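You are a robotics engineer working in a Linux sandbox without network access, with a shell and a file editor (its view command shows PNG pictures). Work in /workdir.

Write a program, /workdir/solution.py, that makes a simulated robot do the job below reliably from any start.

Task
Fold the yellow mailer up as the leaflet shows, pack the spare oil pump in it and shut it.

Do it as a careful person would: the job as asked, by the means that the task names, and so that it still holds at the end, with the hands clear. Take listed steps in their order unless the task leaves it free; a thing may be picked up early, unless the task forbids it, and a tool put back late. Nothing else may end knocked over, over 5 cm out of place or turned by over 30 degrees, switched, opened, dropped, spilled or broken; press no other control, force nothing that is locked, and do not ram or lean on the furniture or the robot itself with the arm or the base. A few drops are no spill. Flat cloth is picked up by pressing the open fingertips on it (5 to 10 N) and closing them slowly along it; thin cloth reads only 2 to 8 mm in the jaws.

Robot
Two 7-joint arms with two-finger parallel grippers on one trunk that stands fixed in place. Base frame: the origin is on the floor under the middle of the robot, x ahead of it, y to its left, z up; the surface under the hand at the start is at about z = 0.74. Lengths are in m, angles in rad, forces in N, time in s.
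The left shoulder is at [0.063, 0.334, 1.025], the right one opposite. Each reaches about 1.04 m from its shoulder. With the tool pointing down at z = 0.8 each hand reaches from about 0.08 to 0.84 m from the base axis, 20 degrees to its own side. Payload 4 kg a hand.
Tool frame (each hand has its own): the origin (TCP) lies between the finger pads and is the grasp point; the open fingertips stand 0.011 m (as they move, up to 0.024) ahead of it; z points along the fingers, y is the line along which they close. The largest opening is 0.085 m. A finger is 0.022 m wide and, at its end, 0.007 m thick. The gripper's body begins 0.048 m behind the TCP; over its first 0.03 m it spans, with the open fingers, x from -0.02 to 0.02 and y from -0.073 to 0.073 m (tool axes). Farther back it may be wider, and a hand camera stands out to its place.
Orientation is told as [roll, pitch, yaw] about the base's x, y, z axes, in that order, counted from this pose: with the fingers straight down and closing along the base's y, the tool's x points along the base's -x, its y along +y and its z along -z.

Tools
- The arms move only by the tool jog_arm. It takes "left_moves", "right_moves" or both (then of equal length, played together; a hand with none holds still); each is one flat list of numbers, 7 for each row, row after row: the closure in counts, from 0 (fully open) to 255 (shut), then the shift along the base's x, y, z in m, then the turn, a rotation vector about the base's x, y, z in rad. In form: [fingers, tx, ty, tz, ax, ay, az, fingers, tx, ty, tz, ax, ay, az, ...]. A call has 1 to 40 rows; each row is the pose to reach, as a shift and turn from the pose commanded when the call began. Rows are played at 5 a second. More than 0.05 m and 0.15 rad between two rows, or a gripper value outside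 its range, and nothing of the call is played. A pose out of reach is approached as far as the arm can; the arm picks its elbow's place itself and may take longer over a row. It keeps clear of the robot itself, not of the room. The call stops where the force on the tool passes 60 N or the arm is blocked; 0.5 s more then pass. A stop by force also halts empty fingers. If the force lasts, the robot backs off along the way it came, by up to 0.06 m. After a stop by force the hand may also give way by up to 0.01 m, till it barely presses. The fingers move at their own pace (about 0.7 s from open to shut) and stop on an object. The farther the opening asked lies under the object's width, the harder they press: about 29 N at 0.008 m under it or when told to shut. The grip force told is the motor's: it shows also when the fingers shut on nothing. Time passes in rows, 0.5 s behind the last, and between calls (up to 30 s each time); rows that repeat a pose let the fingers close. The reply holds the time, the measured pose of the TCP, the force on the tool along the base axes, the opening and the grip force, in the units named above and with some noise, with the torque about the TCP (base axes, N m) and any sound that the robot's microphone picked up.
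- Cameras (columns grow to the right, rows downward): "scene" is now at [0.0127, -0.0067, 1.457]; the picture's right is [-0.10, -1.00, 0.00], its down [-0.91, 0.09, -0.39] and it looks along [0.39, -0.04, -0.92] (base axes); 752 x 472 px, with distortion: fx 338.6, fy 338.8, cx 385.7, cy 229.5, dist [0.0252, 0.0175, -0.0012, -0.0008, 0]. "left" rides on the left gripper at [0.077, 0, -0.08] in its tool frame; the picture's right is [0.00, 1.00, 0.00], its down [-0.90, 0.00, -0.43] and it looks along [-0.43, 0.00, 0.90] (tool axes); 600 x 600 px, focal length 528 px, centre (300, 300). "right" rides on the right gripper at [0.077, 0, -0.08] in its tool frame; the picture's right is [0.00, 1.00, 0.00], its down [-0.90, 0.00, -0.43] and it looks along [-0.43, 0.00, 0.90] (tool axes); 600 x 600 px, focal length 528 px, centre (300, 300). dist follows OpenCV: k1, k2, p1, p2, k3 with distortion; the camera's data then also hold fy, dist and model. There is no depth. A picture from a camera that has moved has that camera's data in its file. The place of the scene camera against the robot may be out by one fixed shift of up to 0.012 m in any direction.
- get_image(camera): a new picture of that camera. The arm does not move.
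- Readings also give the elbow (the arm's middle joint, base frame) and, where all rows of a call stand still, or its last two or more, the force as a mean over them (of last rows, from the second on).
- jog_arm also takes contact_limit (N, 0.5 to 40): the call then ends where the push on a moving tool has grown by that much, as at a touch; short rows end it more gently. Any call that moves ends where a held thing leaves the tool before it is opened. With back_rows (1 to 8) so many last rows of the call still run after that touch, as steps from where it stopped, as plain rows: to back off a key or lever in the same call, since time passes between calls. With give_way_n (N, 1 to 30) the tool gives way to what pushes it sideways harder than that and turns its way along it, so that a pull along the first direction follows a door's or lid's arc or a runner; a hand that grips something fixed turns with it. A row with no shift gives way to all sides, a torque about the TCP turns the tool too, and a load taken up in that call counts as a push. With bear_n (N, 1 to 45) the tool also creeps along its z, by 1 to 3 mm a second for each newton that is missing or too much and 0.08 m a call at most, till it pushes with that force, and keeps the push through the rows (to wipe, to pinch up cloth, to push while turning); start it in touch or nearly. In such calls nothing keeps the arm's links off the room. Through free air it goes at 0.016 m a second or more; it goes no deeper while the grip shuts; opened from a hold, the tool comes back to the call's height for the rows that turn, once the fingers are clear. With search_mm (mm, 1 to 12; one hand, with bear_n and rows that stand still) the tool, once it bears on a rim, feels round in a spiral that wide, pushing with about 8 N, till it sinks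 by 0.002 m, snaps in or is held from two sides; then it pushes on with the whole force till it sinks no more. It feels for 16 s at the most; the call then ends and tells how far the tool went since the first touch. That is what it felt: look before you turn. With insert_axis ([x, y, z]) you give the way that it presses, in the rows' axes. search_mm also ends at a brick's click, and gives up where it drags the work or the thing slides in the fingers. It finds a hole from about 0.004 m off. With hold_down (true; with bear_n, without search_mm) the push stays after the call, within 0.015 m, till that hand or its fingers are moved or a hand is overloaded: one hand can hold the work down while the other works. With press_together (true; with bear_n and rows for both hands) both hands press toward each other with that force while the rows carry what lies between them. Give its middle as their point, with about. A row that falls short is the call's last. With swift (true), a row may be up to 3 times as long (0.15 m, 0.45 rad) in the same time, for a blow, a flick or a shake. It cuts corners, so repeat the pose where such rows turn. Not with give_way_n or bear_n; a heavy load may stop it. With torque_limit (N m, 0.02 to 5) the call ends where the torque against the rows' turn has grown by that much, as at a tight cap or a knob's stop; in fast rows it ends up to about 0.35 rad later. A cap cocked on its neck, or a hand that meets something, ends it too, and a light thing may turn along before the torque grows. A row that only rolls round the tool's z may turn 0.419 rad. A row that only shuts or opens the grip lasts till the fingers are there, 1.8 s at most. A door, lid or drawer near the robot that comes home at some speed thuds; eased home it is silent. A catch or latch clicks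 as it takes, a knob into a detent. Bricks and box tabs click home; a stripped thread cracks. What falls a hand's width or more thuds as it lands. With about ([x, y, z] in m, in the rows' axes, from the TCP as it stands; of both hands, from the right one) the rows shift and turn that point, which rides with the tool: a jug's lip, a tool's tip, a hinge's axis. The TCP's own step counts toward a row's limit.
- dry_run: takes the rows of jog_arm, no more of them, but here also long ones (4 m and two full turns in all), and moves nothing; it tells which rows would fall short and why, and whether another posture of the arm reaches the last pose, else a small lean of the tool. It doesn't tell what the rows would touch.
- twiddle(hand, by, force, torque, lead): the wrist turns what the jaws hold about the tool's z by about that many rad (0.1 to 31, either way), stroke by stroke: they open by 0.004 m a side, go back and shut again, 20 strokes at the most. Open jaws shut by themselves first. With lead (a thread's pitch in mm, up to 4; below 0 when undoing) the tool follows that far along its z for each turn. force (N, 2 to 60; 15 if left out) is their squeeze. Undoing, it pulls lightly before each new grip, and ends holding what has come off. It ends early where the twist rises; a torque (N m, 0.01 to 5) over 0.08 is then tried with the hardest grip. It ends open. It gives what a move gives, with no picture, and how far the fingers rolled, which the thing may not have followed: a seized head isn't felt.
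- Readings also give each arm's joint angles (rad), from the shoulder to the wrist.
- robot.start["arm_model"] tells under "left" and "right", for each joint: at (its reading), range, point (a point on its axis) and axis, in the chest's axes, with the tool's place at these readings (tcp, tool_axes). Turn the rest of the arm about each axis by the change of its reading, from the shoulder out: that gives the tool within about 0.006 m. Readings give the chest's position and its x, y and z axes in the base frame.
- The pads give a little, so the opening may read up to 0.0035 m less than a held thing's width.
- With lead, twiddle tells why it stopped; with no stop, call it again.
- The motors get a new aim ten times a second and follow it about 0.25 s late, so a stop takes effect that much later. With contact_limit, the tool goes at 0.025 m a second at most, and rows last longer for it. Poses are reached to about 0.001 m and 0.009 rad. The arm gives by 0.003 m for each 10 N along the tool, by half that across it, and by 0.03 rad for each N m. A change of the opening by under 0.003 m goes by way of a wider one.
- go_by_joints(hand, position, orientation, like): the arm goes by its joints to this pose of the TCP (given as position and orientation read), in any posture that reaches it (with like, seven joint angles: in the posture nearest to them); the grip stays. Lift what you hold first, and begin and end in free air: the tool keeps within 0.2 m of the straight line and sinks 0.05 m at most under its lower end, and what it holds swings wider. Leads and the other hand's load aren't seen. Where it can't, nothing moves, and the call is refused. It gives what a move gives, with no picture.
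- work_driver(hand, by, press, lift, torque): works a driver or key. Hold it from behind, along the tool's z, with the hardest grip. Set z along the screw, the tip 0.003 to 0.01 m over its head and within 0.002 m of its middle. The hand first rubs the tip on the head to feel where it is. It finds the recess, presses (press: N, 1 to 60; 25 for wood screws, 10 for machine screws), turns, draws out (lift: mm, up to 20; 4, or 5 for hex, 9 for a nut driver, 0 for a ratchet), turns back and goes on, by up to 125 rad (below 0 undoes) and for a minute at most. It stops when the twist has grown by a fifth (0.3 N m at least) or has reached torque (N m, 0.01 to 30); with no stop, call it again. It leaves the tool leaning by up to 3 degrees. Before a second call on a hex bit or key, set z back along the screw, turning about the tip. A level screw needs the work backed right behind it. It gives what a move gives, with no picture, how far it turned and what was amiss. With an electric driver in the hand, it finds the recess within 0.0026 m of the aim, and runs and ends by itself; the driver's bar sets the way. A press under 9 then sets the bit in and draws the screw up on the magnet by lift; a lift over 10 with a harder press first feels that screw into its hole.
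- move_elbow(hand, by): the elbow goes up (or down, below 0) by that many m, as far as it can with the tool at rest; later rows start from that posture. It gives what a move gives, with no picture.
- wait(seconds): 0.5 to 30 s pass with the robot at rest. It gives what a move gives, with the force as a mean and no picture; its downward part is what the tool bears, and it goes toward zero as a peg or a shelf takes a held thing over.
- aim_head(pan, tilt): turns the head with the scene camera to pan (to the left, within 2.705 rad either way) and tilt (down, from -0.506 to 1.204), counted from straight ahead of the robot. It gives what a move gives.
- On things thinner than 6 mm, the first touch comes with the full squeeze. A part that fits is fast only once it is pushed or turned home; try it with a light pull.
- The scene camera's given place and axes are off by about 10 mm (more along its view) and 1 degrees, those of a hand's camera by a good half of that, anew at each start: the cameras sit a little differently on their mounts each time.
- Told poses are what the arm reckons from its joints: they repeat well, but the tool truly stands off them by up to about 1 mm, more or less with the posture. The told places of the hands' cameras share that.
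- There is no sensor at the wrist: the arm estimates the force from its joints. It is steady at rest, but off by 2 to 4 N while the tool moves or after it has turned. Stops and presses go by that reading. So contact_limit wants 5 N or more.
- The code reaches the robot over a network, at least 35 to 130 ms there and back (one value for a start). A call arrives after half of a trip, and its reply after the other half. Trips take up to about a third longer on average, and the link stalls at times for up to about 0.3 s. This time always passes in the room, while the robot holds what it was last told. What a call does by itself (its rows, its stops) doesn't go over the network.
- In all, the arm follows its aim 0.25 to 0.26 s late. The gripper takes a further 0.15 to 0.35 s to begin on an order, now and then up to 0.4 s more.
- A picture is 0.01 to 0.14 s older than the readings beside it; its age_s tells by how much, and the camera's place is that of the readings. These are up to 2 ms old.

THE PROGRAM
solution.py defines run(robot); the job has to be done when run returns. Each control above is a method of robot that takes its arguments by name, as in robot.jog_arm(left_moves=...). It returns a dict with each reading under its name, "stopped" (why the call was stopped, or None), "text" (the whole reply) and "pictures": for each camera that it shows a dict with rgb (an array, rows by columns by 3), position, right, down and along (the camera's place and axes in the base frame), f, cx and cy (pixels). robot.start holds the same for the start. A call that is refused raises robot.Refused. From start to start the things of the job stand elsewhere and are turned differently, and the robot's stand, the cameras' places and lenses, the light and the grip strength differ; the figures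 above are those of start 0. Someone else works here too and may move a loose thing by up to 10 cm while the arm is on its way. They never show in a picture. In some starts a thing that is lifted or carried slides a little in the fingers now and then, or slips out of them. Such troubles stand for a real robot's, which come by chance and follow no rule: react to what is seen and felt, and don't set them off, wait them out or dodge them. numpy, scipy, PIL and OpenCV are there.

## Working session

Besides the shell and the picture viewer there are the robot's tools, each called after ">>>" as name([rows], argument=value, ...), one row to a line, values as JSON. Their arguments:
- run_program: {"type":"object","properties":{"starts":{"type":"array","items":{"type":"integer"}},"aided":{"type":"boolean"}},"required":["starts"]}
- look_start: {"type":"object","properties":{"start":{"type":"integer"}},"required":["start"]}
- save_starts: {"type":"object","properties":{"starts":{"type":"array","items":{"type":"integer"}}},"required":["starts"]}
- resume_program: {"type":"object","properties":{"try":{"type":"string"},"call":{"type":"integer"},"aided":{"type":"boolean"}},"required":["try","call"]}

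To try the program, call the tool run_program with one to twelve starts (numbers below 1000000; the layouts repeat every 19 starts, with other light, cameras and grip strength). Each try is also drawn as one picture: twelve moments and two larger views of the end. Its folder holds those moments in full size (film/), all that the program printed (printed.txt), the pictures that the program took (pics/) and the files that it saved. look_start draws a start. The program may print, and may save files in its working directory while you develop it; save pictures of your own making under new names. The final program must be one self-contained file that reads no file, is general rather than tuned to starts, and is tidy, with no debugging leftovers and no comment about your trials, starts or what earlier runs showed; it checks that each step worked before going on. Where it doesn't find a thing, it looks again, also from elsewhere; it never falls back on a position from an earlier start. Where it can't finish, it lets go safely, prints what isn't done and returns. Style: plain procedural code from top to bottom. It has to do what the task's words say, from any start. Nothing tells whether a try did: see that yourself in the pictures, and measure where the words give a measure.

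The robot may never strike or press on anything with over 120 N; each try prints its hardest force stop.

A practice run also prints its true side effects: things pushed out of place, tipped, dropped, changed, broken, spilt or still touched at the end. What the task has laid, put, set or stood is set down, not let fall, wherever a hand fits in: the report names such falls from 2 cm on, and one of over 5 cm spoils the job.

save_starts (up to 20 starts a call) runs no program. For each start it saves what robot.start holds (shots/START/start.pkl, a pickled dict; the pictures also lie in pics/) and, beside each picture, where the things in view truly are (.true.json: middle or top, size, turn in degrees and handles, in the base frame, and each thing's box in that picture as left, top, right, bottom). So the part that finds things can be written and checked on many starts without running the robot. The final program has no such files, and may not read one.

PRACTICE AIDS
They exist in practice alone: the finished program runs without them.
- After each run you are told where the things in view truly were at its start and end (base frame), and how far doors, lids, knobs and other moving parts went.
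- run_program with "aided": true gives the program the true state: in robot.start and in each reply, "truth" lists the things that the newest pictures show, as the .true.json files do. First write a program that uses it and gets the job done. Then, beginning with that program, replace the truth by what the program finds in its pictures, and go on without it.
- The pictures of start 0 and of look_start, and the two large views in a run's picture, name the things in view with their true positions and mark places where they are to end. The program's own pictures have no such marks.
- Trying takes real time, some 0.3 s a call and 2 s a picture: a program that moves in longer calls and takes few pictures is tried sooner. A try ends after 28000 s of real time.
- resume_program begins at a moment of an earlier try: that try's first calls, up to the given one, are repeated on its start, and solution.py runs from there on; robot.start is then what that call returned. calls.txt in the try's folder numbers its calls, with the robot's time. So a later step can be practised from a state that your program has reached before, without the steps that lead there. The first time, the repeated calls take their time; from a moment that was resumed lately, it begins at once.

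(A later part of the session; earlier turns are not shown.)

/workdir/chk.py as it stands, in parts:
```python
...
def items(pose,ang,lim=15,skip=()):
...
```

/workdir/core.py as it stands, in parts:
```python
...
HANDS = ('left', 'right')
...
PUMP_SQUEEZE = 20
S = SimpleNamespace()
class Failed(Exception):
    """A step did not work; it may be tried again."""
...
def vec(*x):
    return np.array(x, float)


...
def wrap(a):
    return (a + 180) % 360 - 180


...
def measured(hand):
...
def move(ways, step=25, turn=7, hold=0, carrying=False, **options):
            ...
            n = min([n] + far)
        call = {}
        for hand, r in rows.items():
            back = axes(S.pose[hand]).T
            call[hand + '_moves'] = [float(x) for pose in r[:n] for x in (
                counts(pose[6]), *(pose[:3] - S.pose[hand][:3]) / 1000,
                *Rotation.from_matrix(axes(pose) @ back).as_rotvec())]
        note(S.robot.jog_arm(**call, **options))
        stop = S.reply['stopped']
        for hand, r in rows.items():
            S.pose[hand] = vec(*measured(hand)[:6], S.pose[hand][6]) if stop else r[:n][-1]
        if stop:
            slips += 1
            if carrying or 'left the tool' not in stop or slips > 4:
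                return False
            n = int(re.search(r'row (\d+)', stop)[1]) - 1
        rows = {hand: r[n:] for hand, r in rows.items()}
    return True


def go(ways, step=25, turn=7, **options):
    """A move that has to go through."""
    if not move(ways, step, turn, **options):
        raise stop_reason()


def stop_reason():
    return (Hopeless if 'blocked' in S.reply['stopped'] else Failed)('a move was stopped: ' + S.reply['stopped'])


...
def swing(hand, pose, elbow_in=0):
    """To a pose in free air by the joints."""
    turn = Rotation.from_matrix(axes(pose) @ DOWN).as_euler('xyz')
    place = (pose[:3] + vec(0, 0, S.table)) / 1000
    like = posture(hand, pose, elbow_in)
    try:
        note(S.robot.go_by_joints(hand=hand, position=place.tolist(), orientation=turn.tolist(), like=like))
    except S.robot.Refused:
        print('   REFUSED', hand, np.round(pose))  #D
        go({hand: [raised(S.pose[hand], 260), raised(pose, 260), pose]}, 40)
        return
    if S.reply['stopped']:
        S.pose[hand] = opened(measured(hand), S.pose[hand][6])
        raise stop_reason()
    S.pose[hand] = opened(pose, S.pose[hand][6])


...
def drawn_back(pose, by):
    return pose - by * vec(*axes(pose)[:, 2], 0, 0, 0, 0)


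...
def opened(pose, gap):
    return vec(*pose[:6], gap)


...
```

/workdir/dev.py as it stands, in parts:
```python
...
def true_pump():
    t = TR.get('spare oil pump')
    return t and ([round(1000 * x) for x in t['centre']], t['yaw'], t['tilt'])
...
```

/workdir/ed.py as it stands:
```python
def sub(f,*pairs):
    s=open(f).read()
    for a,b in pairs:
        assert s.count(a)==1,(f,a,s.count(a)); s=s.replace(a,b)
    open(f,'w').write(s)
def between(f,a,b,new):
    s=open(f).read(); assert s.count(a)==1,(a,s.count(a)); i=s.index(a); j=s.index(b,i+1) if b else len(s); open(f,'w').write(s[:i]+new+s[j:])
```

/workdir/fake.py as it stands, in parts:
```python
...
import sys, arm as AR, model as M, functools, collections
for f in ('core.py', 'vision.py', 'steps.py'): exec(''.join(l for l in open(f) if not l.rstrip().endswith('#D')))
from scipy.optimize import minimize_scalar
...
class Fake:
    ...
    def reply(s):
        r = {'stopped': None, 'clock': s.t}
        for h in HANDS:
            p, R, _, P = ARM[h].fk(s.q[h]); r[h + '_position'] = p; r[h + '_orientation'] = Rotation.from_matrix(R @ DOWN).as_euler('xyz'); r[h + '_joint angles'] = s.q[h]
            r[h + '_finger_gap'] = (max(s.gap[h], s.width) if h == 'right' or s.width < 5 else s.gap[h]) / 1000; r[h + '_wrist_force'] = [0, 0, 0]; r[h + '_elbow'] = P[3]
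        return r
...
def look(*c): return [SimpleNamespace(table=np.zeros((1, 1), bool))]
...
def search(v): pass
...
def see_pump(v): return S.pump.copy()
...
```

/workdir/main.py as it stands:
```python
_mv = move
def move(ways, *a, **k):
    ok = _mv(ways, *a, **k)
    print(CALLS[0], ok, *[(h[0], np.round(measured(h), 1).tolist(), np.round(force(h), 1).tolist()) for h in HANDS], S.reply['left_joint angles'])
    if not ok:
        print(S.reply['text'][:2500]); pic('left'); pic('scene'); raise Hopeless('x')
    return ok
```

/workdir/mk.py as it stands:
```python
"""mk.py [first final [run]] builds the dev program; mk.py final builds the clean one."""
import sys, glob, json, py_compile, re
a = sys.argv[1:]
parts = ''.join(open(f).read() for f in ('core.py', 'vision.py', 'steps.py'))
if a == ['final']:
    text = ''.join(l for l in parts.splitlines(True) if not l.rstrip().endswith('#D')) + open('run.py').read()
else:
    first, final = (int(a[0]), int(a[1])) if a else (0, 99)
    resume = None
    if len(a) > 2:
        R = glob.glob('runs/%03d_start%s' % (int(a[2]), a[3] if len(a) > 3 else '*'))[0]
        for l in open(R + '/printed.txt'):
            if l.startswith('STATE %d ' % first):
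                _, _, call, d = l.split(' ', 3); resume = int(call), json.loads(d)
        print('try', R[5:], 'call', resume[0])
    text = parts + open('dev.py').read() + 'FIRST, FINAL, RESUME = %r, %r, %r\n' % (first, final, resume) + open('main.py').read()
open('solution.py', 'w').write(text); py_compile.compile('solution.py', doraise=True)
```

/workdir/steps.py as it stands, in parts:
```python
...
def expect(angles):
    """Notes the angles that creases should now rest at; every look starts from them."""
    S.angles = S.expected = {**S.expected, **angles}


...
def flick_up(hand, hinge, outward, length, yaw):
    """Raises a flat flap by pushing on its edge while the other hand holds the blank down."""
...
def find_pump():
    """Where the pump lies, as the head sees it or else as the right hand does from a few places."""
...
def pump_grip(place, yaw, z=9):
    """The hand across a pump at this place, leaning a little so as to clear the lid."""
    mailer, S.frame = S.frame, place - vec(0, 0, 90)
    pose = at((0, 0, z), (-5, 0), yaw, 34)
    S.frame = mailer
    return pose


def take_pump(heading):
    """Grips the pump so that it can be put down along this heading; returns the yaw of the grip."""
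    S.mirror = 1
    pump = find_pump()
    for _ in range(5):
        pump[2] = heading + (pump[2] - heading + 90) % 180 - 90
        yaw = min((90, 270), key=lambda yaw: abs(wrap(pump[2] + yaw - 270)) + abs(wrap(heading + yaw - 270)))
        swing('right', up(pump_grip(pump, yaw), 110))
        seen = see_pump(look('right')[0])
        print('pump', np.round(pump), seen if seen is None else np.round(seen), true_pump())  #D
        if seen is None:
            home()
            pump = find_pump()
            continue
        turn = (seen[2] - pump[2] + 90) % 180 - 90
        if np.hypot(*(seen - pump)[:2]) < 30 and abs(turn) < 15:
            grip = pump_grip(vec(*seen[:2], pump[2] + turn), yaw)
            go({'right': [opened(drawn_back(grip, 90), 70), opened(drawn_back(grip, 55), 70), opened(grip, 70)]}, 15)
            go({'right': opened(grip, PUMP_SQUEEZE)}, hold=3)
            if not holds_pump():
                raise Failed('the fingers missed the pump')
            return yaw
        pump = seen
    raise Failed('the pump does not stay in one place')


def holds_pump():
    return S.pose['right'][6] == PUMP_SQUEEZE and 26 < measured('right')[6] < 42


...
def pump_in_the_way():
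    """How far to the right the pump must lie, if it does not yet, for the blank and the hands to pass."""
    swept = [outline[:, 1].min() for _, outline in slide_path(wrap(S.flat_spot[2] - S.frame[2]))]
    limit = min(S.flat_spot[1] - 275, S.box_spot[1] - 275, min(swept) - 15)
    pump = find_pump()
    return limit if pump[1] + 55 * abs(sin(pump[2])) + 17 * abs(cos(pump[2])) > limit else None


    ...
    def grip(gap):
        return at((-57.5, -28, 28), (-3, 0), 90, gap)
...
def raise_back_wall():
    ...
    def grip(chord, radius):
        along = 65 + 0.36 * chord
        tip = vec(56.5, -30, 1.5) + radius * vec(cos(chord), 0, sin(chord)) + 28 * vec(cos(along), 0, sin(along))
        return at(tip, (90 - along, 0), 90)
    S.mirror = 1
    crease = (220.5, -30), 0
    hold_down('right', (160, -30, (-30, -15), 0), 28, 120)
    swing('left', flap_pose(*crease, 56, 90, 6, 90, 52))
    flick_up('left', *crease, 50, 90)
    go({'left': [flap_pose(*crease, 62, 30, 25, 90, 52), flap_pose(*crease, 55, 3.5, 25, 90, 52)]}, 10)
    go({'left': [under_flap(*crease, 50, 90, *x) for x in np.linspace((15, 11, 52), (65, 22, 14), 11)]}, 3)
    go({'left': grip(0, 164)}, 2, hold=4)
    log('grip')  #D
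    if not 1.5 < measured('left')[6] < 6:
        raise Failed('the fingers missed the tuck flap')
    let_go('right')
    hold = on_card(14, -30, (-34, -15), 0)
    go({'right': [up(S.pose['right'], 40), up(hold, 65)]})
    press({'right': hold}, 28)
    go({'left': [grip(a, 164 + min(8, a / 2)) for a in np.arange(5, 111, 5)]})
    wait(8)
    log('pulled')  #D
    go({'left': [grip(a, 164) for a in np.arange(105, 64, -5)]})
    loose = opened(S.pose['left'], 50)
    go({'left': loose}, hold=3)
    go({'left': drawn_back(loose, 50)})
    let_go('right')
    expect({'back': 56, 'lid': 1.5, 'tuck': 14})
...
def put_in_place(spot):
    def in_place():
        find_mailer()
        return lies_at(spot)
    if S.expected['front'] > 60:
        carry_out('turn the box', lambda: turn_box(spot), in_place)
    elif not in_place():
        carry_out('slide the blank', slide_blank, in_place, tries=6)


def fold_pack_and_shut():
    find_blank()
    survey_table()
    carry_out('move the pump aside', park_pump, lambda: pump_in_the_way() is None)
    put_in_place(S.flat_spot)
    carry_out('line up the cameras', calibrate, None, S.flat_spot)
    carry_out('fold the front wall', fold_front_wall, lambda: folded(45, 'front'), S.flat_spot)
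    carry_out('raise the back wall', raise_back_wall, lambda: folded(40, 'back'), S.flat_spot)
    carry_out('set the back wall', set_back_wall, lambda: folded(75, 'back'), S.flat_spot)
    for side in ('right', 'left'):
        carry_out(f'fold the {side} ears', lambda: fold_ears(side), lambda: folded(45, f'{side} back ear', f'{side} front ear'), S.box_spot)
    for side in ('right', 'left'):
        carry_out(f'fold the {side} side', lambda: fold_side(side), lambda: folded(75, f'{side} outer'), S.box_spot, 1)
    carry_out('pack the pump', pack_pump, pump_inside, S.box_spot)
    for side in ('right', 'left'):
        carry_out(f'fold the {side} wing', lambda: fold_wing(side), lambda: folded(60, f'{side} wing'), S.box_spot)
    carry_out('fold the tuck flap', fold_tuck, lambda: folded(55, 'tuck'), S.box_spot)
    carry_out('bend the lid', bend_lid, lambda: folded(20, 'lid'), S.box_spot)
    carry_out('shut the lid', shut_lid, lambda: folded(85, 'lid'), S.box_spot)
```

```bash
cd /workdir; : > main.py; python3 - <<'E'
from ed import *
between('core.py', "        stop = S.reply['stopped']\n        for hand, r in rows.items():", "def go(ways", '''        stop = S.reply['stopped']
        if stop:
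            # A stop relaxes both hands, so one that was only holding has to take up its pose again.
            count = max(map(len, rows.values()))
            rows = {hand: rows.get(hand, [S.pose[hand]] * count) for hand in HANDS}
            S.pose = {hand: opened(measured(hand), S.pose[hand][6]) for hand in HANDS}
            slips += 1
            if carrying or 'left the tool' not in stop or slips > 4:
                return False
            n = int(re.search(r'row (\\d+)', stop)[1]) - 1
        else:
            S.pose.update({hand: r[:n][-1] for hand, r in rows.items()})
        rows = {hand: r[n:] for hand, r in rows.items()}
    return True


''')
sub('core.py', ("        S.pose[hand] = opened(measured(hand), S.pose[hand][6])\n        raise stop_reason()", "        S.pose = {hand: opened(measured(hand), S.pose[hand][6]) for hand in HANDS}\n        raise stop_reason()"))
between('steps.py', "def take_pump(heading):", "def holds_pump():", '''def pump_below(pump, yaw, height):
    """Where the pump lies as the open hand sees it from this height over it."""
    go({'right': opened(drawn_back(pump_grip(pump, yaw), height), 70)}, 15, hold=2)
    seen = see_pump(look('right')[0])
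    print('pump', np.round(pump), seen if seen is None else np.round(seen), true_pump())  #D
    if seen is None:
        raise Failed('the pump is no longer in view')
    return vec(*seen[:2], pump[2] + (seen[2] - pump[2] + 90) % 180 - 90)


def take_pump(heading):
    """Grips the pump so that it can be put down along this heading; returns the yaw of the grip."""
    S.mirror = 1
    pump = find_pump()
    pump[2] = heading + (pump[2] - heading + 90) % 180 - 90
    yaw = min((90, 270), key=lambda yaw: abs(wrap(pump[2] + yaw - 270)) + abs(wrap(heading + yaw - 270)))
    swing('right', drawn_back(pump_grip(pump, yaw), 110))
    for height in (110, 110, 50):
        before, pump = pump, pump_below(pump, yaw, height)
    if np.hypot(*(pump - before)[:2]) > 15:
        raise Failed('the pump has moved')
    go({'right': opened(pump_grip(pump, yaw), 70)}, 15)
    go({'right': opened(pump_grip(pump, yaw), PUMP_SQUEEZE)}, hold=3)
    if not holds_pump():
        raise Failed('the fingers missed the pump')
    return yaw


''')
sub('steps.py',
 ("    go({'left': [grip(a, 164 + min(8, a / 2)) for a in np.arange(5, 111, 5)]})", "    go({'left': [grip(a, 164 + min(8, a / 2)) for a in np.arange(5, 111, 5)]}, carrying=True)"),
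 ("    flick_up('left', *crease, 50, 90)\n", "    flick_up('left', *crease, 50, 90)\n    expect({'tuck': 30})\n"),
 ("lambda: pump_in_the_way() is None)", "lambda: pump_in_the_way() is None, tries=5)"),
 ("pack_pump, pump_inside, S.box_spot)", "pack_pump, pump_inside, S.box_spot, 5)"),
 ("slide_blank, in_place, tries=6)", "slide_blank, in_place, tries=8)"))
E
python3 mk.py; python3 fake.py 0 3 13 16 | cut -c1-200
```

```text
wing left | L j4 | fold_wing  0:3
side right | R far | square_ends  3:25 16:25
find | R cab | home  16:43
```

>>> run_program(starts=[21,22,24,25,27,29,30,36], aided=true)

```text
start 21: the program ran to its end; ended at 961 s after 393 calls; force stops 0; side effects: none; picture: runs/060_start21/film.png
truly, at the start (base frame, m): yellow mailer middle [0.432, 0.157, 0.741], turned -100.0 degrees; spare oil pump middle [0.466, -0.146, 0.757], turned -38.0 degrees; yellow mailer inside top [0.436, 0.156, 0.743], turned -100.0 degrees; yellow mailer left inner wall middle [0.464, 0.331, 0.741], turned to 0.0 degrees (shut 90.0, open 0.0); yellow mailer left wall top middle [0.458, 0.301, 0.741], turned to 0.0 degrees (shut 90.0, open 0.0); yellow mailer right inner wall middle [0.401, -0.018, 0.741], turned to 0.0 degrees (shut 90.0, open 0.0); yellow mailer left back ear middle [0.533, 0.25, 0.741], turned to 0.0 degrees (shut 90.0, open 0.0); yellow mailer left outer wall middle [0.453, 0.271, 0.741], turned to -0.0 degrees (shut 90.0, open 0.0); yellow mailer right back ear middle [0.494, 0.034, 0.741], turned to 0.0 degrees (shut 90.0, open 0.0); yellow mailer right lid wing middle [0.58, 0.031, 0.741], turned to 0.0 degrees (shut 90.0, open 0.0); yellow mailer right wall top middle [0.406, 0.012, 0.741], turned to 0.0 degrees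 (shut 90.0, open 0.0); yellow mailer left lid wing middle [0.614, 0.222, 0.741], turned to 0.0 degrees (shut 90.0, open 0.0); yellow mailer right outer wall middle [0.412, 0.042, 0.741], turned to -0.0 degrees (shut 90.0, open 0.0); yellow mailer left front ear middle [0.37, 0.279, 0.741], turned to -0.0 degrees (shut 90.0, open 0.0); yellow mailer right front ear middle [0.332, 0.063, 0.741], turned to -0.0 degrees (shut 90.0, open 0.0); yellow mailer back wall middle [0.515, 0.142, 0.741], turned to -0.0 degrees (shut 90.0, open 0.0)
truly, at the end (base frame, m): yellow mailer middle [0.452, 0.139, 0.741], turned 91.0 degrees; spare oil pump middle [0.452, 0.146, 0.76], turned 91.0 degrees; yellow mailer inside top [0.448, 0.139, 0.743], turned 91.0 degrees; yellow mailer right wall top middle [0.451, 0.224, 0.796], turned to 93.2 degrees (shut 90.0, open 0.0); yellow mailer right outer wall middle [0.451, 0.228, 0.769], turned to 89.5 degrees (shut 90.0, open 0.0); yellow mailer right lid wing middle [0.451, 0.215, 0.774], turned to 93.8 degrees (shut 90.0, open 0.0); yellow mailer right inner wall middle [0.451, 0.221, 0.769], turned to 86.0 degrees (shut 90.0, open 0.0); yellow mailer lid middle [0.452, 0.139, 0.794], turned to 91.1 degrees (shut 90.0, open 0.0); yellow mailer left wall top middle [0.454, 0.054, 0.796], turned to 92.1 degrees (shut 90.0, open 0.0); yellow mailer back wall middle [0.397, 0.138, 0.769], turned to 91.4 degrees (shut 90.0, open 0.0); yellow mailer tuck flap middle [0.506, 0.14, 0.768], turned to 88.4 degrees (shut 90.0, open 0.0); yellow mailer front wall middle [0.51, 0.14, 0.769], turned to 86.9 degrees (shut 90.0, open 0.0); yellow mailer left outer wall middle [0.454, 0.051, 0.769], turned to 89.5 degrees (shut 90.0, open 0.0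); yellow mailer left back ear middle [0.423, 0.054, 0.767], turned to 89.5 degrees (shut 90.0, open 0.0); yellow mailer left inner wall middle [0.454, 0.058, 0.769], turned to 87.1 degrees (shut 90.0, open 0.0); yellow mailer left lid wing middle [0.454, 0.063, 0.774], turned to 91.8 degrees (shut 90.0, open 0.0)
truly, parts that move: yellow mailer left inner wall turns from 90 (shut) to 0 (open) degrees: 0 at the start, 0 to 108.7 on the way, 87.1 at the end; yellow mailer left wall top turns from 90 (shut) to 0 (open) degrees: 0 at the start, -0.1 to 98 on the way, 92.1 at the end; yellow mailer right inner wall turns from 90 (shut) to 0 (open) degrees: 0 at the start, 0 to 104.9 on the way, 86 at the end; yellow mailer left back ear turns from 90 (shut) to 0 (open) degrees: 0 at the start, -27.8 to 152 on the way, 89.5 at the end; yellow mailer left outer wall turns from 90 (shut) to 0 (open) degrees: -0 at the start, -0.1 to 90.5 on the way, 89.5 at the end; yellow mailer right back ear turns from 90 (shut) to 0 (open) degrees: 0 at the start, -27.8 to 150.9 on the way, 89.5 at the end; yellow mailer right lid wing turns from 90 (shut) to 0 (open) degrees: 0 at the start, 0 to 158.7 on the way, 93.8 at the end; yellow mailer right wall top turns from 90 (shut) to 0 (open) degrees: 0 at the start, -0.8 to 98 on the way, 93.2 at the end

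start 22: the program ran to its end; ended at 1006 s after 421 calls; force stops 0; side effects: none; picture: runs/060_start22/film.png
truly, at the start (base frame, m): yellow mailer middle [0.568, 0.11, 0.741], turned 8.0 degrees; spare oil pump middle [0.46, -0.139, 0.757], turned -106.0 degrees; yellow mailer inside top [0.567, 0.114, 0.743], turned 8.0 degrees; yellow mailer left front ear middle [0.471, 0.012, 0.741], turned to -0.0 degrees (shut 90.0, open 0.0); yellow mailer front wall middle [0.58, 0.027, 0.741], turned to 0.0 degrees (shut 90.0, open 0.0); yellow mailer left lid wing middle [0.447, 0.261, 0.741], turned to 0.0 degrees (shut 90.0, open 0.0); yellow mailer lid middle [0.543, 0.274, 0.741], turned to -0.0 degrees (shut 90.0, open 0.0); yellow mailer left back ear middle [0.447, 0.175, 0.741], turned to 0.0 degrees (shut 90.0, open 0.0); yellow mailer back wall middle [0.555, 0.193, 0.741], turned to -0.0 degrees (shut 90.0, open 0.0); yellow mailer tuck flap middle [0.531, 0.352, 0.741], turned to -0.0 degrees (shut 90.0, open 0.0); yellow mailer left outer wall middle [0.453, 0.093, 0.741], turned to -0.0 degrees (shut 90.0, open 0.0); yellow mailer right front ear middle [0.688, 0.044, 0.741], turned to -0.0 degrees (shut 90.0, open 0.0); yellow mailer left wall top middle [0.422, 0.088, 0.741], turned to 0.0 degrees (shut 90.0, open 0.0); yellow mailer right lid wing middle [0.639, 0.29, 0.741], turned to 0.0 degrees (shut 90.0, open 0.0); yellow mailer left inner wall middle [0.392, 0.084, 0.741], turned to 0.0 degrees (shut 90.0, open 0.0); yellow mailer right back ear middle [0.664, 0.208, 0.741], turned to 0.0 degrees (shut 90.0, open 0.0)
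truly, at the end (base frame, m): yellow mailer middle [0.458, 0.155, 0.741], turned 92.0 degrees; spare oil pump middle [0.46, 0.155, 0.76], turned 93.0 degrees; yellow mailer inside top [0.454, 0.155, 0.743], turned 92.0 degrees; yellow mailer right wall top middle [0.455, 0.24, 0.796], turned to 92.6 degrees (shut 90.0, open 0.0); yellow mailer right outer wall middle [0.455, 0.244, 0.769], turned to 89.5 degrees (shut 90.0, open 0.0); yellow mailer right lid wing middle [0.456, 0.232, 0.774], turned to 90.6 degrees (shut 90.0, open 0.0); yellow mailer right inner wall middle [0.456, 0.237, 0.769], turned to 86.7 degrees (shut 90.0, open 0.0); yellow mailer lid middle [0.458, 0.155, 0.794], turned to 91.1 degrees (shut 90.0, open 0.0); yellow mailer back wall middle [0.403, 0.153, 0.769], turned to 91.4 degrees (shut 90.0, open 0.0); yellow mailer front wall middle [0.515, 0.157, 0.769], turned to 89.0 degrees (shut 90.0, open 0.0); yellow mailer tuck flap middle [0.512, 0.157, 0.768], turned to 88.5 degrees (shut 90.0, open 0.0); yellow mailer left wall top middle [0.462, 0.07, 0.796], turned to 92.3 degrees (shut 90.0, open 0.0); yellow mailer left outer wall middle [0.462, 0.067, 0.769], turned to 89.5 degrees (shut 90.0, open 0.0); yellow mailer left back ear middle [0.43, 0.069, 0.767], turned to 89.5 degrees (shut 90.0, open 0.0); yellow mailer left inner wall middle [0.461, 0.074, 0.769], turned to 86.9 degrees (shut 90.0, open 0.0); yellow mailer left lid wing middle [0.461, 0.08, 0.774], turned to 94.2 degrees (shut 90.0, open 0.0)
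truly, parts that move: yellow mailer left front ear turns from 90 (shut) to 0 (open) degrees: -0 at the start, -42 to 151.3 on the way, 89.5 at the end; yellow mailer front wall turns from 90 (shut) to 0 (open) degrees: 0 at the start, 0 to 150.2 on the way, 89 at the end; yellow mailer left lid wing turns from 90 (shut) to 0 (open) degrees: 0 at the start, 0 to 159.3 on the way, 94.2 at the end; yellow mailer lid turns from 90 (shut) to 0 (open) degrees: -0 at the start, -1.3 to 91.1 on the way, 91.1 at the end; yellow mailer left back ear turns from 90 (shut) to 0 (open) degrees: 0 at the start, -25.8 to 150.6 on the way, 89.5 at the end; yellow mailer back wall turns from 90 (shut) to 0 (open) degrees: -0 at the start, -0.1 to 147.1 on the way, 91.4 at the end; yellow mailer tuck flap turns from 90 (shut) to 0 (open) degrees: -0 at the start, -5.3 to 118.2 on the way, 88.5 at the end; yellow mailer left outer wall turns from 90 (shut) to 0 (open) degrees: -0 at the start, -0.1 to 90.5 on the way, 89.5 at the end

start 24: the program ran to its end; ended at 885 s after 357 calls; force stops 0; side effects: none; picture: runs/060_start24/film.png
truly, at the start (base frame, m): yellow mailer middle [0.438, 0.119, 0.741], turned -78.0 degrees; spare oil pump middle [0.431, -0.166, 0.757], turned -113.0 degrees; yellow mailer inside top [0.442, 0.12, 0.743], turned -78.0 degrees; yellow mailer left back ear middle [0.495, 0.244, 0.741], turned to 0.0 degrees (shut 90.0, open 0.0); yellow mailer left outer wall middle [0.413, 0.232, 0.741], turned to -0.0 degrees (shut 90.0, open 0.0); yellow mailer left wall top middle [0.407, 0.263, 0.741], turned to 0.0 degrees (shut 90.0, open 0.0); yellow mailer left lid wing middle [0.581, 0.25, 0.741], turned to 0.0 degrees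 (shut 90.0, open 0.0); yellow mailer back wall middle [0.52, 0.137, 0.741], turned to -0.0 degrees (shut 90.0, open 0.0); yellow mailer left inner wall middle [0.4, 0.292, 0.741], turned to 0.0 degrees (shut 90.0, open 0.0); yellow mailer lid middle [0.601, 0.155, 0.741], turned to -0.0 degrees (shut 90.0, open 0.0); yellow mailer right inner wall middle [0.476, -0.054, 0.741], turned to 0.0 degrees (shut 90.0, open 0.0); yellow mailer left front ear middle [0.334, 0.209, 0.741], turned to -0.0 degrees (shut 90.0, open 0.0); yellow mailer right wall top middle [0.469, -0.024, 0.741], turned to 0.0 degrees (shut 90.0, open 0.0); yellow mailer front wall middle [0.356, 0.101, 0.741], turned to 0.0 degrees (shut 90.0, open 0.0); yellow mailer tuck flap middle [0.678, 0.172, 0.741], turned to -0.0 degrees (shut 90.0, open 0.0); yellow mailer right outer wall middle [0.463, 0.006, 0.741], turned to -0.0 degrees (shut 90.0, open 0.0)
truly, at the end (base frame, m): yellow mailer middle [0.458, 0.099, 0.741], turned 89.0 degrees; spare oil pump middle [0.459, 0.097, 0.76], turned 90.0 degrees; yellow mailer inside top [0.454, 0.1, 0.743], turned 89.0 degrees; yellow mailer right lid wing middle [0.398, 0.198, 0.852], turned to 0.3 degrees (shut 90.0, open 0.0); yellow mailer left lid wing middle [0.414, 0.025, 0.853], turned to 93.9 degrees (shut 90.0, open 0.0); yellow mailer tuck flap middle [0.397, 0.101, 0.929], turned to 11.9 degrees (shut 90.0, open 0.0); yellow mailer left wall top middle [0.455, -0.023, 0.787], turned to 52.7 degrees (shut 90.0, open 0.0); yellow mailer left inner wall middle [0.456, 0.004, 0.796], turned to 64.4 degrees (shut 90.0, open 0.0); yellow mailer left outer wall middle [0.456, -0.006, 0.763], turned to 50.5 degrees (shut 90.0, open 0.0);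 yellow mailer lid middle [0.396, 0.101, 0.851], turned to 1.4 degrees (shut 90.0, open 0.0); yellow mailer left back ear middle [0.423, 0.014, 0.769], turned to 86.0 degrees (shut 90.0, open 0.0); yellow mailer left front ear middle [0.489, 0.013, 0.769], turned to 87.5 degrees (shut 90.0, open 0.0); yellow mailer back wall middle [0.4, 0.101, 0.769], turned to 86.2 degrees (shut 90.0, open 0.0); yellow mailer front wall middle [0.516, 0.098, 0.769], turned to 87.1 degrees (shut 90.0, open 0.0)
truly, parts that move: yellow mailer left back ear turns from 90 (shut) to 0 (open) degrees: 0 at the start, -27.8 to 149.4 on the way, 86 at the end; yellow mailer left outer wall turns from 90 (shut) to 0 (open) degrees: -0 at the start, -0.1 to 90.5 on the way, 50.5 at the end; yellow mailer left wall top turns from 90 (shut) to 0 (open) degrees: 0 at the start, -0.1 to 98.1 on the way, 52.7 at the end; yellow mailer left lid wing turns from 90 (shut) to 0 (open) degrees: 0 at the start, 0 to 158.7 on the way, 93.9 at the end; yellow mailer back wall turns from 90 (shut) to 0 (open) degrees: -0 at the start, -0.1 to 148.1 on the way, 86.2 at the end; yellow mailer left inner wall turns from 90 (shut) to 0 (open) degrees: 0 at the start, 0 to 110.1 on the way, 64.4 at the end; yellow mailer lid turns from 90 (shut) to 0 (open) degrees: -0 at the start, -1.3 to 4.3 on the way, 1.4 at the end; yellow mailer right inner wall turns from 90 (shut) to 0 (open) degrees: 0 at the start, 0 to 106.3 on the way, 86.5 at the end

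start 25: the program ran to its end; ended at 1021 s after 405 calls; force stops 0; side effects: none; picture: runs/060_start25/film.png
truly, at the start (base frame, m): yellow mailer middle [0.491, 0.228, 0.741], turned 173.0 degrees; spare oil pump middle [0.417, -0.182, 0.757], turned 114.0 degrees; yellow mailer inside top [0.491, 0.224, 0.743], turned 173.0 degrees; yellow mailer front wall middle [0.501, 0.311, 0.741], turned to 0.0 degrees (shut 90.0, open 0.0); yellow mailer left front ear middle [0.61, 0.297, 0.741], turned to -0.0 degrees (shut 90.0, open 0.0); yellow mailer tuck flap middle [0.462, -0.015, 0.741], turned to -0.0 degrees (shut 90.0, open 0.0); yellow mailer lid middle [0.472, 0.063, 0.741], turned to -0.0 degrees (shut 90.0, open 0.0); yellow mailer left outer wall middle [0.606, 0.214, 0.741], turned to -0.0 degrees (shut 90.0, open 0.0); yellow mailer right front ear middle [0.392, 0.323, 0.741], turned to -0.0 degrees (shut 90.0, open 0.0); yellow mailer left wall top middle [0.637, 0.211, 0.741], turned to 0.0 degrees (shut 90.0, open 0.0); yellow mailer right lid wing middle [0.375, 0.073, 0.741], turned to 0.0 degrees (shut 90.0, open 0.0); yellow mailer left lid wing middle [0.568, 0.05, 0.741], turned to 0.0 degrees (shut 90.0, open 0.0); yellow mailer left inner wall middle [0.667, 0.207, 0.741], turned to 0.0 degrees (shut 90.0, open 0.0); yellow mailer right outer wall middle [0.376, 0.242, 0.741], turned to -0.0 degrees (shut 90.0, open 0.0); yellow mailer back wall middle [0.481, 0.144, 0.741], turned to -0.0 degrees (shut 90.0, open 0.0); yellow mailer left back ear middle [0.59, 0.133, 0.741], turned to 0.0 degrees (shut 90.0, open 0.0)
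truly, at the end (base frame, m): yellow mailer middle [0.458, 0.138, 0.741], turned 92.0 degrees; spare oil pump middle [0.458, 0.145, 0.76], turned -89.0 degrees; yellow mailer inside top [0.454, 0.138, 0.743], turned 92.0 degrees; yellow mailer right wall top middle [0.455, 0.223, 0.796], turned to 92.0 degrees (shut 90.0, open 0.0); yellow mailer right outer wall middle [0.455, 0.227, 0.769], turned to 89.5 degrees (shut 90.0, open 0.0); yellow mailer right lid wing middle [0.455, 0.214, 0.774], turned to 92.8 degrees (shut 90.0, open 0.0); yellow mailer right inner wall middle [0.455, 0.22, 0.769], turned to 87.3 degrees (shut 90.0, open 0.0); yellow mailer lid middle [0.458, 0.138, 0.794], turned to 91.1 degrees (shut 90.0, open 0.0); yellow mailer left wall top middle [0.46, 0.053, 0.796], turned to 90.9 degrees (shut 90.0, open 0.0); yellow mailer back wall middle [0.402, 0.137, 0.769], turned to 91.4 degrees (shut 90.0, open 0.0); yellow mailer left outer wall middle [0.461, 0.05, 0.769], turned to 89.5 degrees (shut 90.0, open 0.0); yellow mailer left back ear middle [0.429, 0.052, 0.767], turned to 89.5 degrees (shut 90.0, open 0.0); yellow mailer tuck flap middle [0.512, 0.14, 0.768], turned to 88.4 degrees (shut 90.0, open 0.0); yellow mailer front wall middle [0.516, 0.14, 0.769], turned to 87.1 degrees (shut 90.0, open 0.0); yellow mailer left inner wall middle [0.46, 0.057, 0.769], turned to 88.3 degrees (shut 90.0, open 0.0); yellow mailer left lid wing middle [0.46, 0.063, 0.774], turned to 93.9 degrees (shut 90.0, open 0.0)
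truly, parts that move: yellow mailer front wall turns from 90 (shut) to 0 (open) degrees: 0 at the start, 0 to 148.1 on the way, 87.1 at the end; yellow mailer left front ear turns from 90 (shut) to 0 (open) degrees: -0 at the start, -33.1 to 146.9 on the way, 89.5 at the end; yellow mailer tuck flap turns from 90 (shut) to 0 (open) degrees: -0 at the start, -5.6 to 119.3 on the way, 88.4 at the end; yellow mailer lid turns from 90 (shut) to 0 (open) degrees: -0 at the start, -2.2 to 91.1 on the way, 91.1 at the end; yellow mailer left outer wall turns from 90 (shut) to 0 (open) degrees: -0 at the start, -0.1 to 90.5 on the way, 89.5 at the end; yellow mailer right front ear turns from 90 (shut) to 0 (open) degrees: -0 at the start, -33.1 to 147.2 on the way, 89.5 at the end; yellow mailer left wall top turns from 90 (shut) to 0 (open) degrees: 0 at the start, 0 to 98.1 on the way, 90.9 at the end; yellow mailer right lid wing turns from 90 (shut) to 0 (open) degrees: 0 at the start, 0 to 156.8 on the way, 92.8 at the end

start 27: the program ran to its end; ended at 854 s after 355 calls; force stops 0; side effects: none; picture: runs/060_start27/film.png
truly, at the start (base frame, m): yellow mailer middle [0.498, 0.207, 0.741], turned 8.0 degrees; spare oil pump middle [0.492, -0.207, 0.757], turned 56.0 degrees; yellow mailer inside top [0.497, 0.211, 0.743], turned 8.0 degrees; yellow mailer back wall middle [0.486, 0.291, 0.741], turned to -0.0 degrees (shut 90.0, open 0.0); yellow mailer lid middle [0.474, 0.372, 0.741], turned to -0.0 degrees (shut 90.0, open 0.0); yellow mailer left back ear middle [0.377, 0.273, 0.741], turned to 0.0 degrees (shut 90.0, open 0.0); yellow mailer left lid wing middle [0.378, 0.359, 0.741], turned to 0.0 degrees (shut 90.0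, open 0.0); yellow mailer left front ear middle [0.402, 0.109, 0.741], turned to -0.0 degrees (shut 90.0, open 0.0); yellow mailer front wall middle [0.51, 0.125, 0.741], turned to 0.0 degrees (shut 90.0, open 0.0); yellow mailer left outer wall middle [0.383, 0.19, 0.741], turned to -0.0 degrees (shut 90.0, open 0.0); yellow mailer tuck flap middle [0.462, 0.45, 0.741], turned to -0.0 degrees (shut 90.0, open 0.0); yellow mailer right lid wing middle [0.57, 0.387, 0.741], turned to 0.0 degrees (shut 90.0, open 0.0); yellow mailer right back ear middle [0.594, 0.305, 0.741], turned to 0.0 degrees (shut 90.0, open 0.0); yellow mailer left wall top middle [0.353, 0.186, 0.741], turned to 0.0 degrees (shut 90.0, open 0.0); yellow mailer left inner wall middle [0.323, 0.181, 0.741], turned to 0.0 degrees (shut 90.0, open 0.0); yellow mailer right outer wall middle [0.613, 0.224, 0.741], turned to -0.0 degrees (shut 90.0, open 0.0)
truly, at the end (base frame, m): yellow mailer middle [0.455, 0.127, 0.741], turned 90.0 degrees; spare oil pump middle [0.456, 0.131, 0.76], turned 90.0 degrees; yellow mailer inside top [0.451, 0.127, 0.743], turned 90.0 degrees; yellow mailer right lid wing middle [0.392, 0.224, 0.852], turned to 0.3 degrees (shut 90.0, open 0.0); yellow mailer tuck flap middle [0.392, 0.127, 0.929], turned to 11.5 degrees (shut 90.0, open 0.0); yellow mailer left lid wing middle [0.411, 0.051, 0.853], turned to 93.2 degrees (shut 90.0, open 0.0); yellow mailer lid middle [0.392, 0.127, 0.851], turned to 1.3 degrees (shut 90.0, open 0.0); yellow mailer left wall top middle [0.454, 0.004, 0.787], turned to 52.7 degrees (shut 90.0, open 0.0); yellow mailer left inner wall middle [0.454, 0.032, 0.796], turned to 64.2 degrees (shut 90.0, open 0.0); yellow mailer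 left outer wall middle [0.454, 0.021, 0.763], turned to 50.6 degrees (shut 90.0, open 0.0); yellow mailer left back ear middle [0.421, 0.04, 0.769], turned to 85.9 degrees (shut 90.0, open 0.0); yellow mailer left front ear middle [0.487, 0.041, 0.769], turned to 87.1 degrees (shut 90.0, open 0.0); yellow mailer back wall middle [0.396, 0.127, 0.769], turned to 85.9 degrees (shut 90.0, open 0.0); yellow mailer front wall middle [0.512, 0.127, 0.769], turned to 87.1 degrees (shut 90.0, open 0.0)
truly, parts that move: yellow mailer back wall turns from 90 (shut) to 0 (open) degrees: -0 at the start, -0.1 to 148.1 on the way, 85.9 at the end; yellow mailer lid turns from 90 (shut) to 0 (open) degrees: -0 at the start, -0.8 to 4.1 on the way, 1.3 at the end; yellow mailer left back ear turns from 90 (shut) to 0 (open) degrees: 0 at the start, -27.8 to 148.6 on the way, 85.9 at the end; yellow mailer left lid wing turns from 90 (shut) to 0 (open) degrees: 0 at the start, 0 to 157.7 on the way, 93.2 at the end; yellow mailer left front ear turns from 90 (shut) to 0 (open) degrees: -0 at the start, -28.3 to 150.4 on the way, 87.1 at the end; yellow mailer front wall turns from 90 (shut) to 0 (open) degrees: 0 at the start, 0 to 147 on the way, 87.1 at the end; yellow mailer left outer wall turns from 90 (shut) to 0 (open) degrees: -0 at the start, -0.1 to 90.5 on the way, 50.6 at the end; yellow mailer tuck flap turns from 90 (shut) to 0 (open) degrees: -0 at the start, -5.7 to 65.3 on the way, 11.5 at the end

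start 29: the program ran to its end; ended at 962 s after 391 calls; force stops 0; side effects: none; picture: runs/060_start29/film.png
truly, at the start (base frame, m): yellow mailer middle [0.446, 0.205, 0.741], turned -119.0 degrees; spare oil pump middle [0.573, -0.071, 0.757], turned -14.0 degrees; yellow mailer inside top [0.45, 0.203, 0.743], turned -119.0 degrees; yellow mailer left inner wall middle [0.531, 0.361, 0.741], turned to 0.0 degrees (shut 90.0, open 0.0); yellow mailer left wall top middle [0.516, 0.334, 0.741], turned to 0.0 degrees (shut 90.0, open 0.0); yellow mailer left outer wall middle [0.502, 0.307, 0.741], turned to -0.0 degrees (shut 90.0, open 0.0); yellow mailer left front ear middle [0.426, 0.341, 0.741], turned to -0.0 degrees (shut 90.0, open 0.0); yellow mailer left back ear middle [0.571, 0.262, 0.741], turned to 0.0 degrees (shut 90.0, open 0.0); yellow mailer front wall middle [0.373, 0.245, 0.741], turned to 0.0 degrees (shut 90.0, open 0.0); yellow mailer back wall middle [0.52, 0.165, 0.741], turned to -0.0 degrees (shut 90.0, open 0.0); yellow mailer left lid wing middle [0.64, 0.21, 0.741], turned to 0.0 degrees (shut 90.0, open 0.0); yellow mailer lid middle [0.592, 0.125, 0.741], turned to -0.0 degrees (shut 90.0, open 0.0); yellow mailer right front ear middle [0.321, 0.148, 0.741], turned to -0.0 degrees (shut 90.0, open 0.0); yellow mailer right outer wall middle [0.39, 0.103, 0.741], turned to -0.0 degrees (shut 90.0, open 0.0); yellow mailer right back ear middle [0.466, 0.069, 0.741], turned to 0.0 degrees (shut 90.0, open 0.0); yellow mailer right wall top middle [0.376, 0.076, 0.741], turned to 0.0 degrees (shut 90.0, open 0.0)
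truly, at the end (base frame, m): yellow mailer middle [0.46, 0.098, 0.741], turned 92.0 degrees; spare oil pump middle [0.462, 0.103, 0.76], turned 92.0 degrees; yellow mailer inside top [0.456, 0.098, 0.743], turned 92.0 degrees; yellow mailer right wall top middle [0.458, 0.183, 0.796], turned to 92.2 degrees (shut 90.0, open 0.0); yellow mailer left wall top middle [0.463, 0.013, 0.796], turned to 92.1 degrees (shut 90.0, open 0.0); yellow mailer right outer wall middle [0.458, 0.186, 0.769], turned to 89.5 degrees (shut 90.0, open 0.0); yellow mailer right lid wing middle [0.458, 0.174, 0.774], turned to 93.0 degrees (shut 90.0, open 0.0); yellow mailer right inner wall middle [0.458, 0.179, 0.769], turned to 87.0 degrees (shut 90.0, open 0.0); yellow mailer left outer wall middle [0.463, 0.009, 0.769], turned to 89.5 degrees (shut 90.0, open 0.0); yellow mailer left back ear middle [0.432, 0.012, 0.767], turned to 89.5 degrees (shut 90.0, open 0.0); yellow mailer left lid wing middle [0.463, 0.022, 0.774], turned to 92.2 degrees (shut 90.0, open 0.0); yellow mailer left inner wall middle [0.463, 0.017, 0.769], turned to 87.1 degrees (shut 90.0, open 0.0); yellow mailer left front ear middle [0.496, 0.014, 0.769], turned to 89.5 degrees (shut 90.0, open 0.0); yellow mailer lid middle [0.46, 0.098, 0.794], turned to 91.1 degrees (shut 90.0, open 0.0); yellow mailer back wall middle [0.405, 0.096, 0.769], turned to 91.4 degrees (shut 90.0, open 0.0); yellow mailer tuck flap middle [0.514, 0.1, 0.768], turned to 88.4 degrees (shut 90.0, open 0.0)
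truly, parts that move: yellow mailer left inner wall turns from 90 (shut) to 0 (open) degrees: 0 at the start, 0 to 109.3 on the way, 87.1 at the end; yellow mailer left wall top turns from 90 (shut) to 0 (open) degrees: 0 at the start, -0.4 to 98.1 on the way, 92.1 at the end; yellow mailer left outer wall turns from 90 (shut) to 0 (open) degrees: -0 at the start, -0.1 to 90.5 on the way, 89.5 at the end; yellow mailer left front ear turns from 90 (shut) to 0 (open) degrees: -0 at the start, -27.9 to 149.8 on the way, 89.5 at the end; yellow mailer left back ear turns from 90 (shut) to 0 (open) degrees: 0 at the start, -28.1 to 149.1 on the way, 89.5 at the end; yellow mailer front wall turns from 90 (shut) to 0 (open) degrees: 0 at the start, 0 to 146.8 on the way, 86.8 at the end; yellow mailer back wall turns from 90 (shut) to 0 (open) degrees: -0 at the start, -0.1 to 148.3 on the way, 91.4 at the end; yellow mailer left lid wing turns from 90 (shut) to 0 (open) degrees: 0 at the start, 0 to 156 on the way, 92.2 at the end

start 30: the program ran to its end; ended at 925 s after 381 calls; force stops 1, the hardest at 60 N; side effects: none; picture: runs/060_start30/film.png
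truly, at the start (base frame, m): yellow mailer middle [0.475, 0.185, 0.741], turned -62.0 degrees; spare oil pump middle [0.549, -0.187, 0.757], turned 76.0 degrees; yellow mailer inside top [0.478, 0.187, 0.743], turned -62.0 degrees; yellow mailer left lid wing middle [0.578, 0.349, 0.741], turned to 0.0 degrees (shut 90.0, open 0.0); yellow mailer lid middle [0.622, 0.262, 0.741], turned to -0.0 degrees (shut 90.0, open 0.0); yellow mailer left back ear middle [0.497, 0.321, 0.741], turned to 0.0 degrees (shut 90.0, open 0.0); yellow mailer back wall middle [0.549, 0.224, 0.741], turned to -0.0 degrees (shut 90.0, open 0.0); yellow mailer tuck flap middle [0.692, 0.299, 0.741], turned to -0.0 degrees (shut 90.0, open 0.0); yellow mailer right inner wall middle [0.557, 0.028, 0.741], turned to 0.0 degrees (shut 90.0, open 0.0); yellow mailer left outer wall middle [0.421, 0.288, 0.741], turned to -0.0 degrees (shut 90.0, open 0.0); yellow mailer right wall top middle [0.543, 0.055, 0.741], turned to 0.0 degrees (shut 90.0, open 0.0); yellow mailer left wall top middle [0.407, 0.315, 0.741], turned to 0.0 degrees (shut 90.0, open 0.0); yellow mailer right lid wing middle [0.668, 0.177, 0.741], turned to 0.0 degrees (shut 90.0, open 0.0); yellow mailer right front ear middle [0.453, 0.05, 0.741], turned to -0.0 degrees (shut 90.0, open 0.0); yellow mailer right outer wall middle [0.529, 0.082, 0.741], turned to -0.0 degrees (shut 90.0, open 0.0); yellow mailer left inner wall middle [0.393, 0.342, 0.741], turned to 0.0 degrees (shut 90.0, open 0.0)
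truly, at the end (base frame, m): yellow mailer middle [0.449, 0.104, 0.741], turned 89.0 degrees; spare oil pump middle [0.448, 0.099, 0.76], turned -91.0 degrees; yellow mailer inside top [0.445, 0.104, 0.743], turned 89.0 degrees; yellow mailer right lid wing middle [0.387, 0.202, 0.852], turned to 0.6 degrees (shut 90.0, open 0.0); yellow mailer left lid wing middle [0.405, 0.029, 0.853], turned to 94.1 degrees (shut 90.0, open 0.0); yellow mailer tuck flap middle [0.387, 0.105, 0.929], turned to 12.3 degrees (shut 90.0, open 0.0); yellow mailer right wall top middle [0.45, 0.189, 0.796], turned to 92.7 degrees (shut 90.0, open 0.0); yellow mailer left wall top middle [0.448, -0.018, 0.787], turned to 52.4 degrees (shut 90.0, open 0.0); yellow mailer left inner wall middle [0.448, 0.009, 0.796], turned to 64.3 degrees (shut 90.0, open 0.0); yellow mailer right inner wall middle [0.45, 0.186, 0.769], turned to 86.6 degrees (shut 90.0, open 0.0); yellow mailer right front ear middle [0.483, 0.189, 0.769], turned to 89.5 degrees (shut 90.0, open 0.0); yellow mailer lid middle [0.386, 0.105, 0.851], turned to 1.4 degrees (shut 90.0, open 0.0); yellow mailer left outer wall middle [0.448, -0.002, 0.763], turned to 50.5 degrees (shut 90.0, open 0.0); yellow mailer left back ear middle [0.414, 0.018, 0.769], turned to 86.2 degrees (shut 90.0, open 0.0); yellow mailer left front ear middle [0.481, 0.017, 0.769], turned to 85.8 degrees (shut 90.0, open 0.0); yellow mailer back wall middle [0.391, 0.105, 0.769], turned to 85.8 degrees (shut 90.0, open 0.0)
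truly, parts that move: yellow mailer left lid wing turns from 90 (shut) to 0 (open) degrees: 0 at the start, 0 to 157.1 on the way, 94.1 at the end; yellow mailer lid turns from 90 (shut) to 0 (open) degrees: -0 at the start, -0 to 4.2 on the way, 1.4 at the end; yellow mailer left back ear turns from 90 (shut) to 0 (open) degrees: 0 at the start, -27.8 to 153.4 on the way, 86.2 at the end; yellow mailer back wall turns from 90 (shut) to 0 (open) degrees: -0 at the start, -0.1 to 148.1 on the way, 85.8 at the end; yellow mailer tuck flap turns from 90 (shut) to 0 (open) degrees: -0 at the start, -6.4 to 65.6 on the way, 12.3 at the end; yellow mailer right inner wall turns from 90 (shut) to 0 (open) degrees: 0 at the start, 0 to 108.7 on the way, 86.6 at the end; yellow mailer left outer wall turns from 90 (shut) to 0 (open) degrees: -0 at the start, -0.1 to 90.5 on the way, 50.5 at the end; yellow mailer right wall top turns from 90 (shut) to 0 (open) degrees: 0 at the start, -0.8 to 98 on the way, 92.7 at the end

start 36: the program ran to its end; ended at 902 s after 371 calls; force stops 0; side effects: none; picture: runs/060_start36/film.png
truly, at the start (base frame, m): yellow mailer middle [0.515, 0.211, 0.741], turned -120.0 degrees; spare oil pump middle [0.535, -0.096, 0.757], turned -139.0 degrees; yellow mailer inside top [0.519, 0.209, 0.743], turned -120.0 degrees; yellow mailer left front ear middle [0.499, 0.347, 0.741], turned to -0.0 degrees (shut 90.0, open 0.0); yellow mailer right inner wall middle [0.426, 0.058, 0.741], turned to 0.0 degrees (shut 90.0, open 0.0); yellow mailer left inner wall middle [0.605, 0.364, 0.741], turned to 0.0 degrees (shut 90.0, open 0.0); yellow mailer left wall top middle [0.589, 0.338, 0.741], turned to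 0.0 degrees (shut 90.0, open 0.0); yellow mailer left outer wall middle [0.574, 0.311, 0.741], turned to -0.0 degrees (shut 90.0, open 0.0); yellow mailer right wall top middle [0.441, 0.084, 0.741], turned to 0.0 degrees (shut 90.0, open 0.0); yellow mailer right back ear middle [0.531, 0.075, 0.741], turned to 0.0 degrees (shut 90.0, open 0.0); yellow mailer right outer wall middle [0.457, 0.111, 0.741], turned to -0.0 degrees (shut 90.0, open 0.0); yellow mailer right lid wing middle [0.611, 0.043, 0.741], turned to 0.0 degrees (shut 90.0, open 0.0); yellow mailer front wall middle [0.443, 0.253, 0.741], turned to 0.0 degrees (shut 90.0, open 0.0); yellow mailer left back ear middle [0.642, 0.264, 0.741], turned to 0.0 degrees (shut 90.0, open 0.0); yellow mailer right front ear middle [0.388, 0.158, 0.741], turned to -0.0 degrees (shut 90.0, open 0.0); yellow mailer back wall middle [0.588, 0.169, 0.741], turned to -0.0 degrees (shut 90.0, open 0.0)
truly, at the end (base frame, m): yellow mailer middle [0.454, 0.137, 0.741], turned 90.0 degrees; spare oil pump middle [0.453, 0.142, 0.76], turned -90.0 degrees; yellow mailer inside top [0.45, 0.137, 0.743], turned 90.0 degrees; yellow mailer right lid wing middle [0.391, 0.234, 0.852], turned to 0.4 degrees (shut 90.0, open 0.0); yellow mailer tuck flap middle [0.393, 0.137, 0.929], turned to 12.2 degrees (shut 90.0, open 0.0); yellow mailer lid middle [0.391, 0.137, 0.851], turned to 1.1 degrees (shut 90.0, open 0.0); yellow mailer left lid wing middle [0.412, 0.061, 0.853], turned to 93.7 degrees (shut 90.0, open 0.0); yellow mailer left wall top middle [0.455, 0.015, 0.788], turned to 52.9 degrees (shut 90.0, open 0.0); yellow mailer left inner wall middle [0.454, 0.043, 0.796], turned to 64.1 degrees (shut 90.0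, open 0.0); yellow mailer left outer wall middle [0.454, 0.032, 0.763], turned to 51.1 degrees (shut 90.0, open 0.0); yellow mailer back wall middle [0.395, 0.137, 0.769], turned to 86.2 degrees (shut 90.0, open 0.0); yellow mailer left back ear middle [0.421, 0.051, 0.769], turned to 87.8 degrees (shut 90.0, open 0.0); yellow mailer front wall middle [0.512, 0.138, 0.769], turned to 87.2 degrees (shut 90.0, open 0.0); yellow mailer left front ear middle [0.487, 0.052, 0.769], turned to 87.6 degrees (shut 90.0, open 0.0)
truly, parts that move: yellow mailer left front ear turns from 90 (shut) to 0 (open) degrees: -0 at the start, -28 to 148.9 on the way, 87.6 at the end; yellow mailer right inner wall turns from 90 (shut) to 0 (open) degrees: 0 at the start, 0 to 109.3 on the way, 86.4 at the end; yellow mailer left inner wall turns from 90 (shut) to 0 (open) degrees: 0 at the start, 0 to 109.9 on the way, 64.1 at the end; yellow mailer left wall top turns from 90 (shut) to 0 (open) degrees: 0 at the start, -0.2 to 97.9 on the way, 52.9 at the end; yellow mailer left outer wall turns from 90 (shut) to 0 (open) degrees: -0 at the start, -0.1 to 90.5 on the way, 51.1 at the end; yellow mailer right wall top turns from 90 (shut) to 0 (open) degrees: 0 at the start, -0.8 to 98 on the way, 92.8 at the end; yellow mailer right back ear turns from 90 (shut) to 0 (open) degrees: 0 at the start, -27.8 to 149.1 on the way, 89.5 at the end; yellow mailer right outer wall turns from 90 (shut) to 0 (open) degrees: -0 at the start, -0.1 to 90.5 on the way, 89.5 at the end
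```

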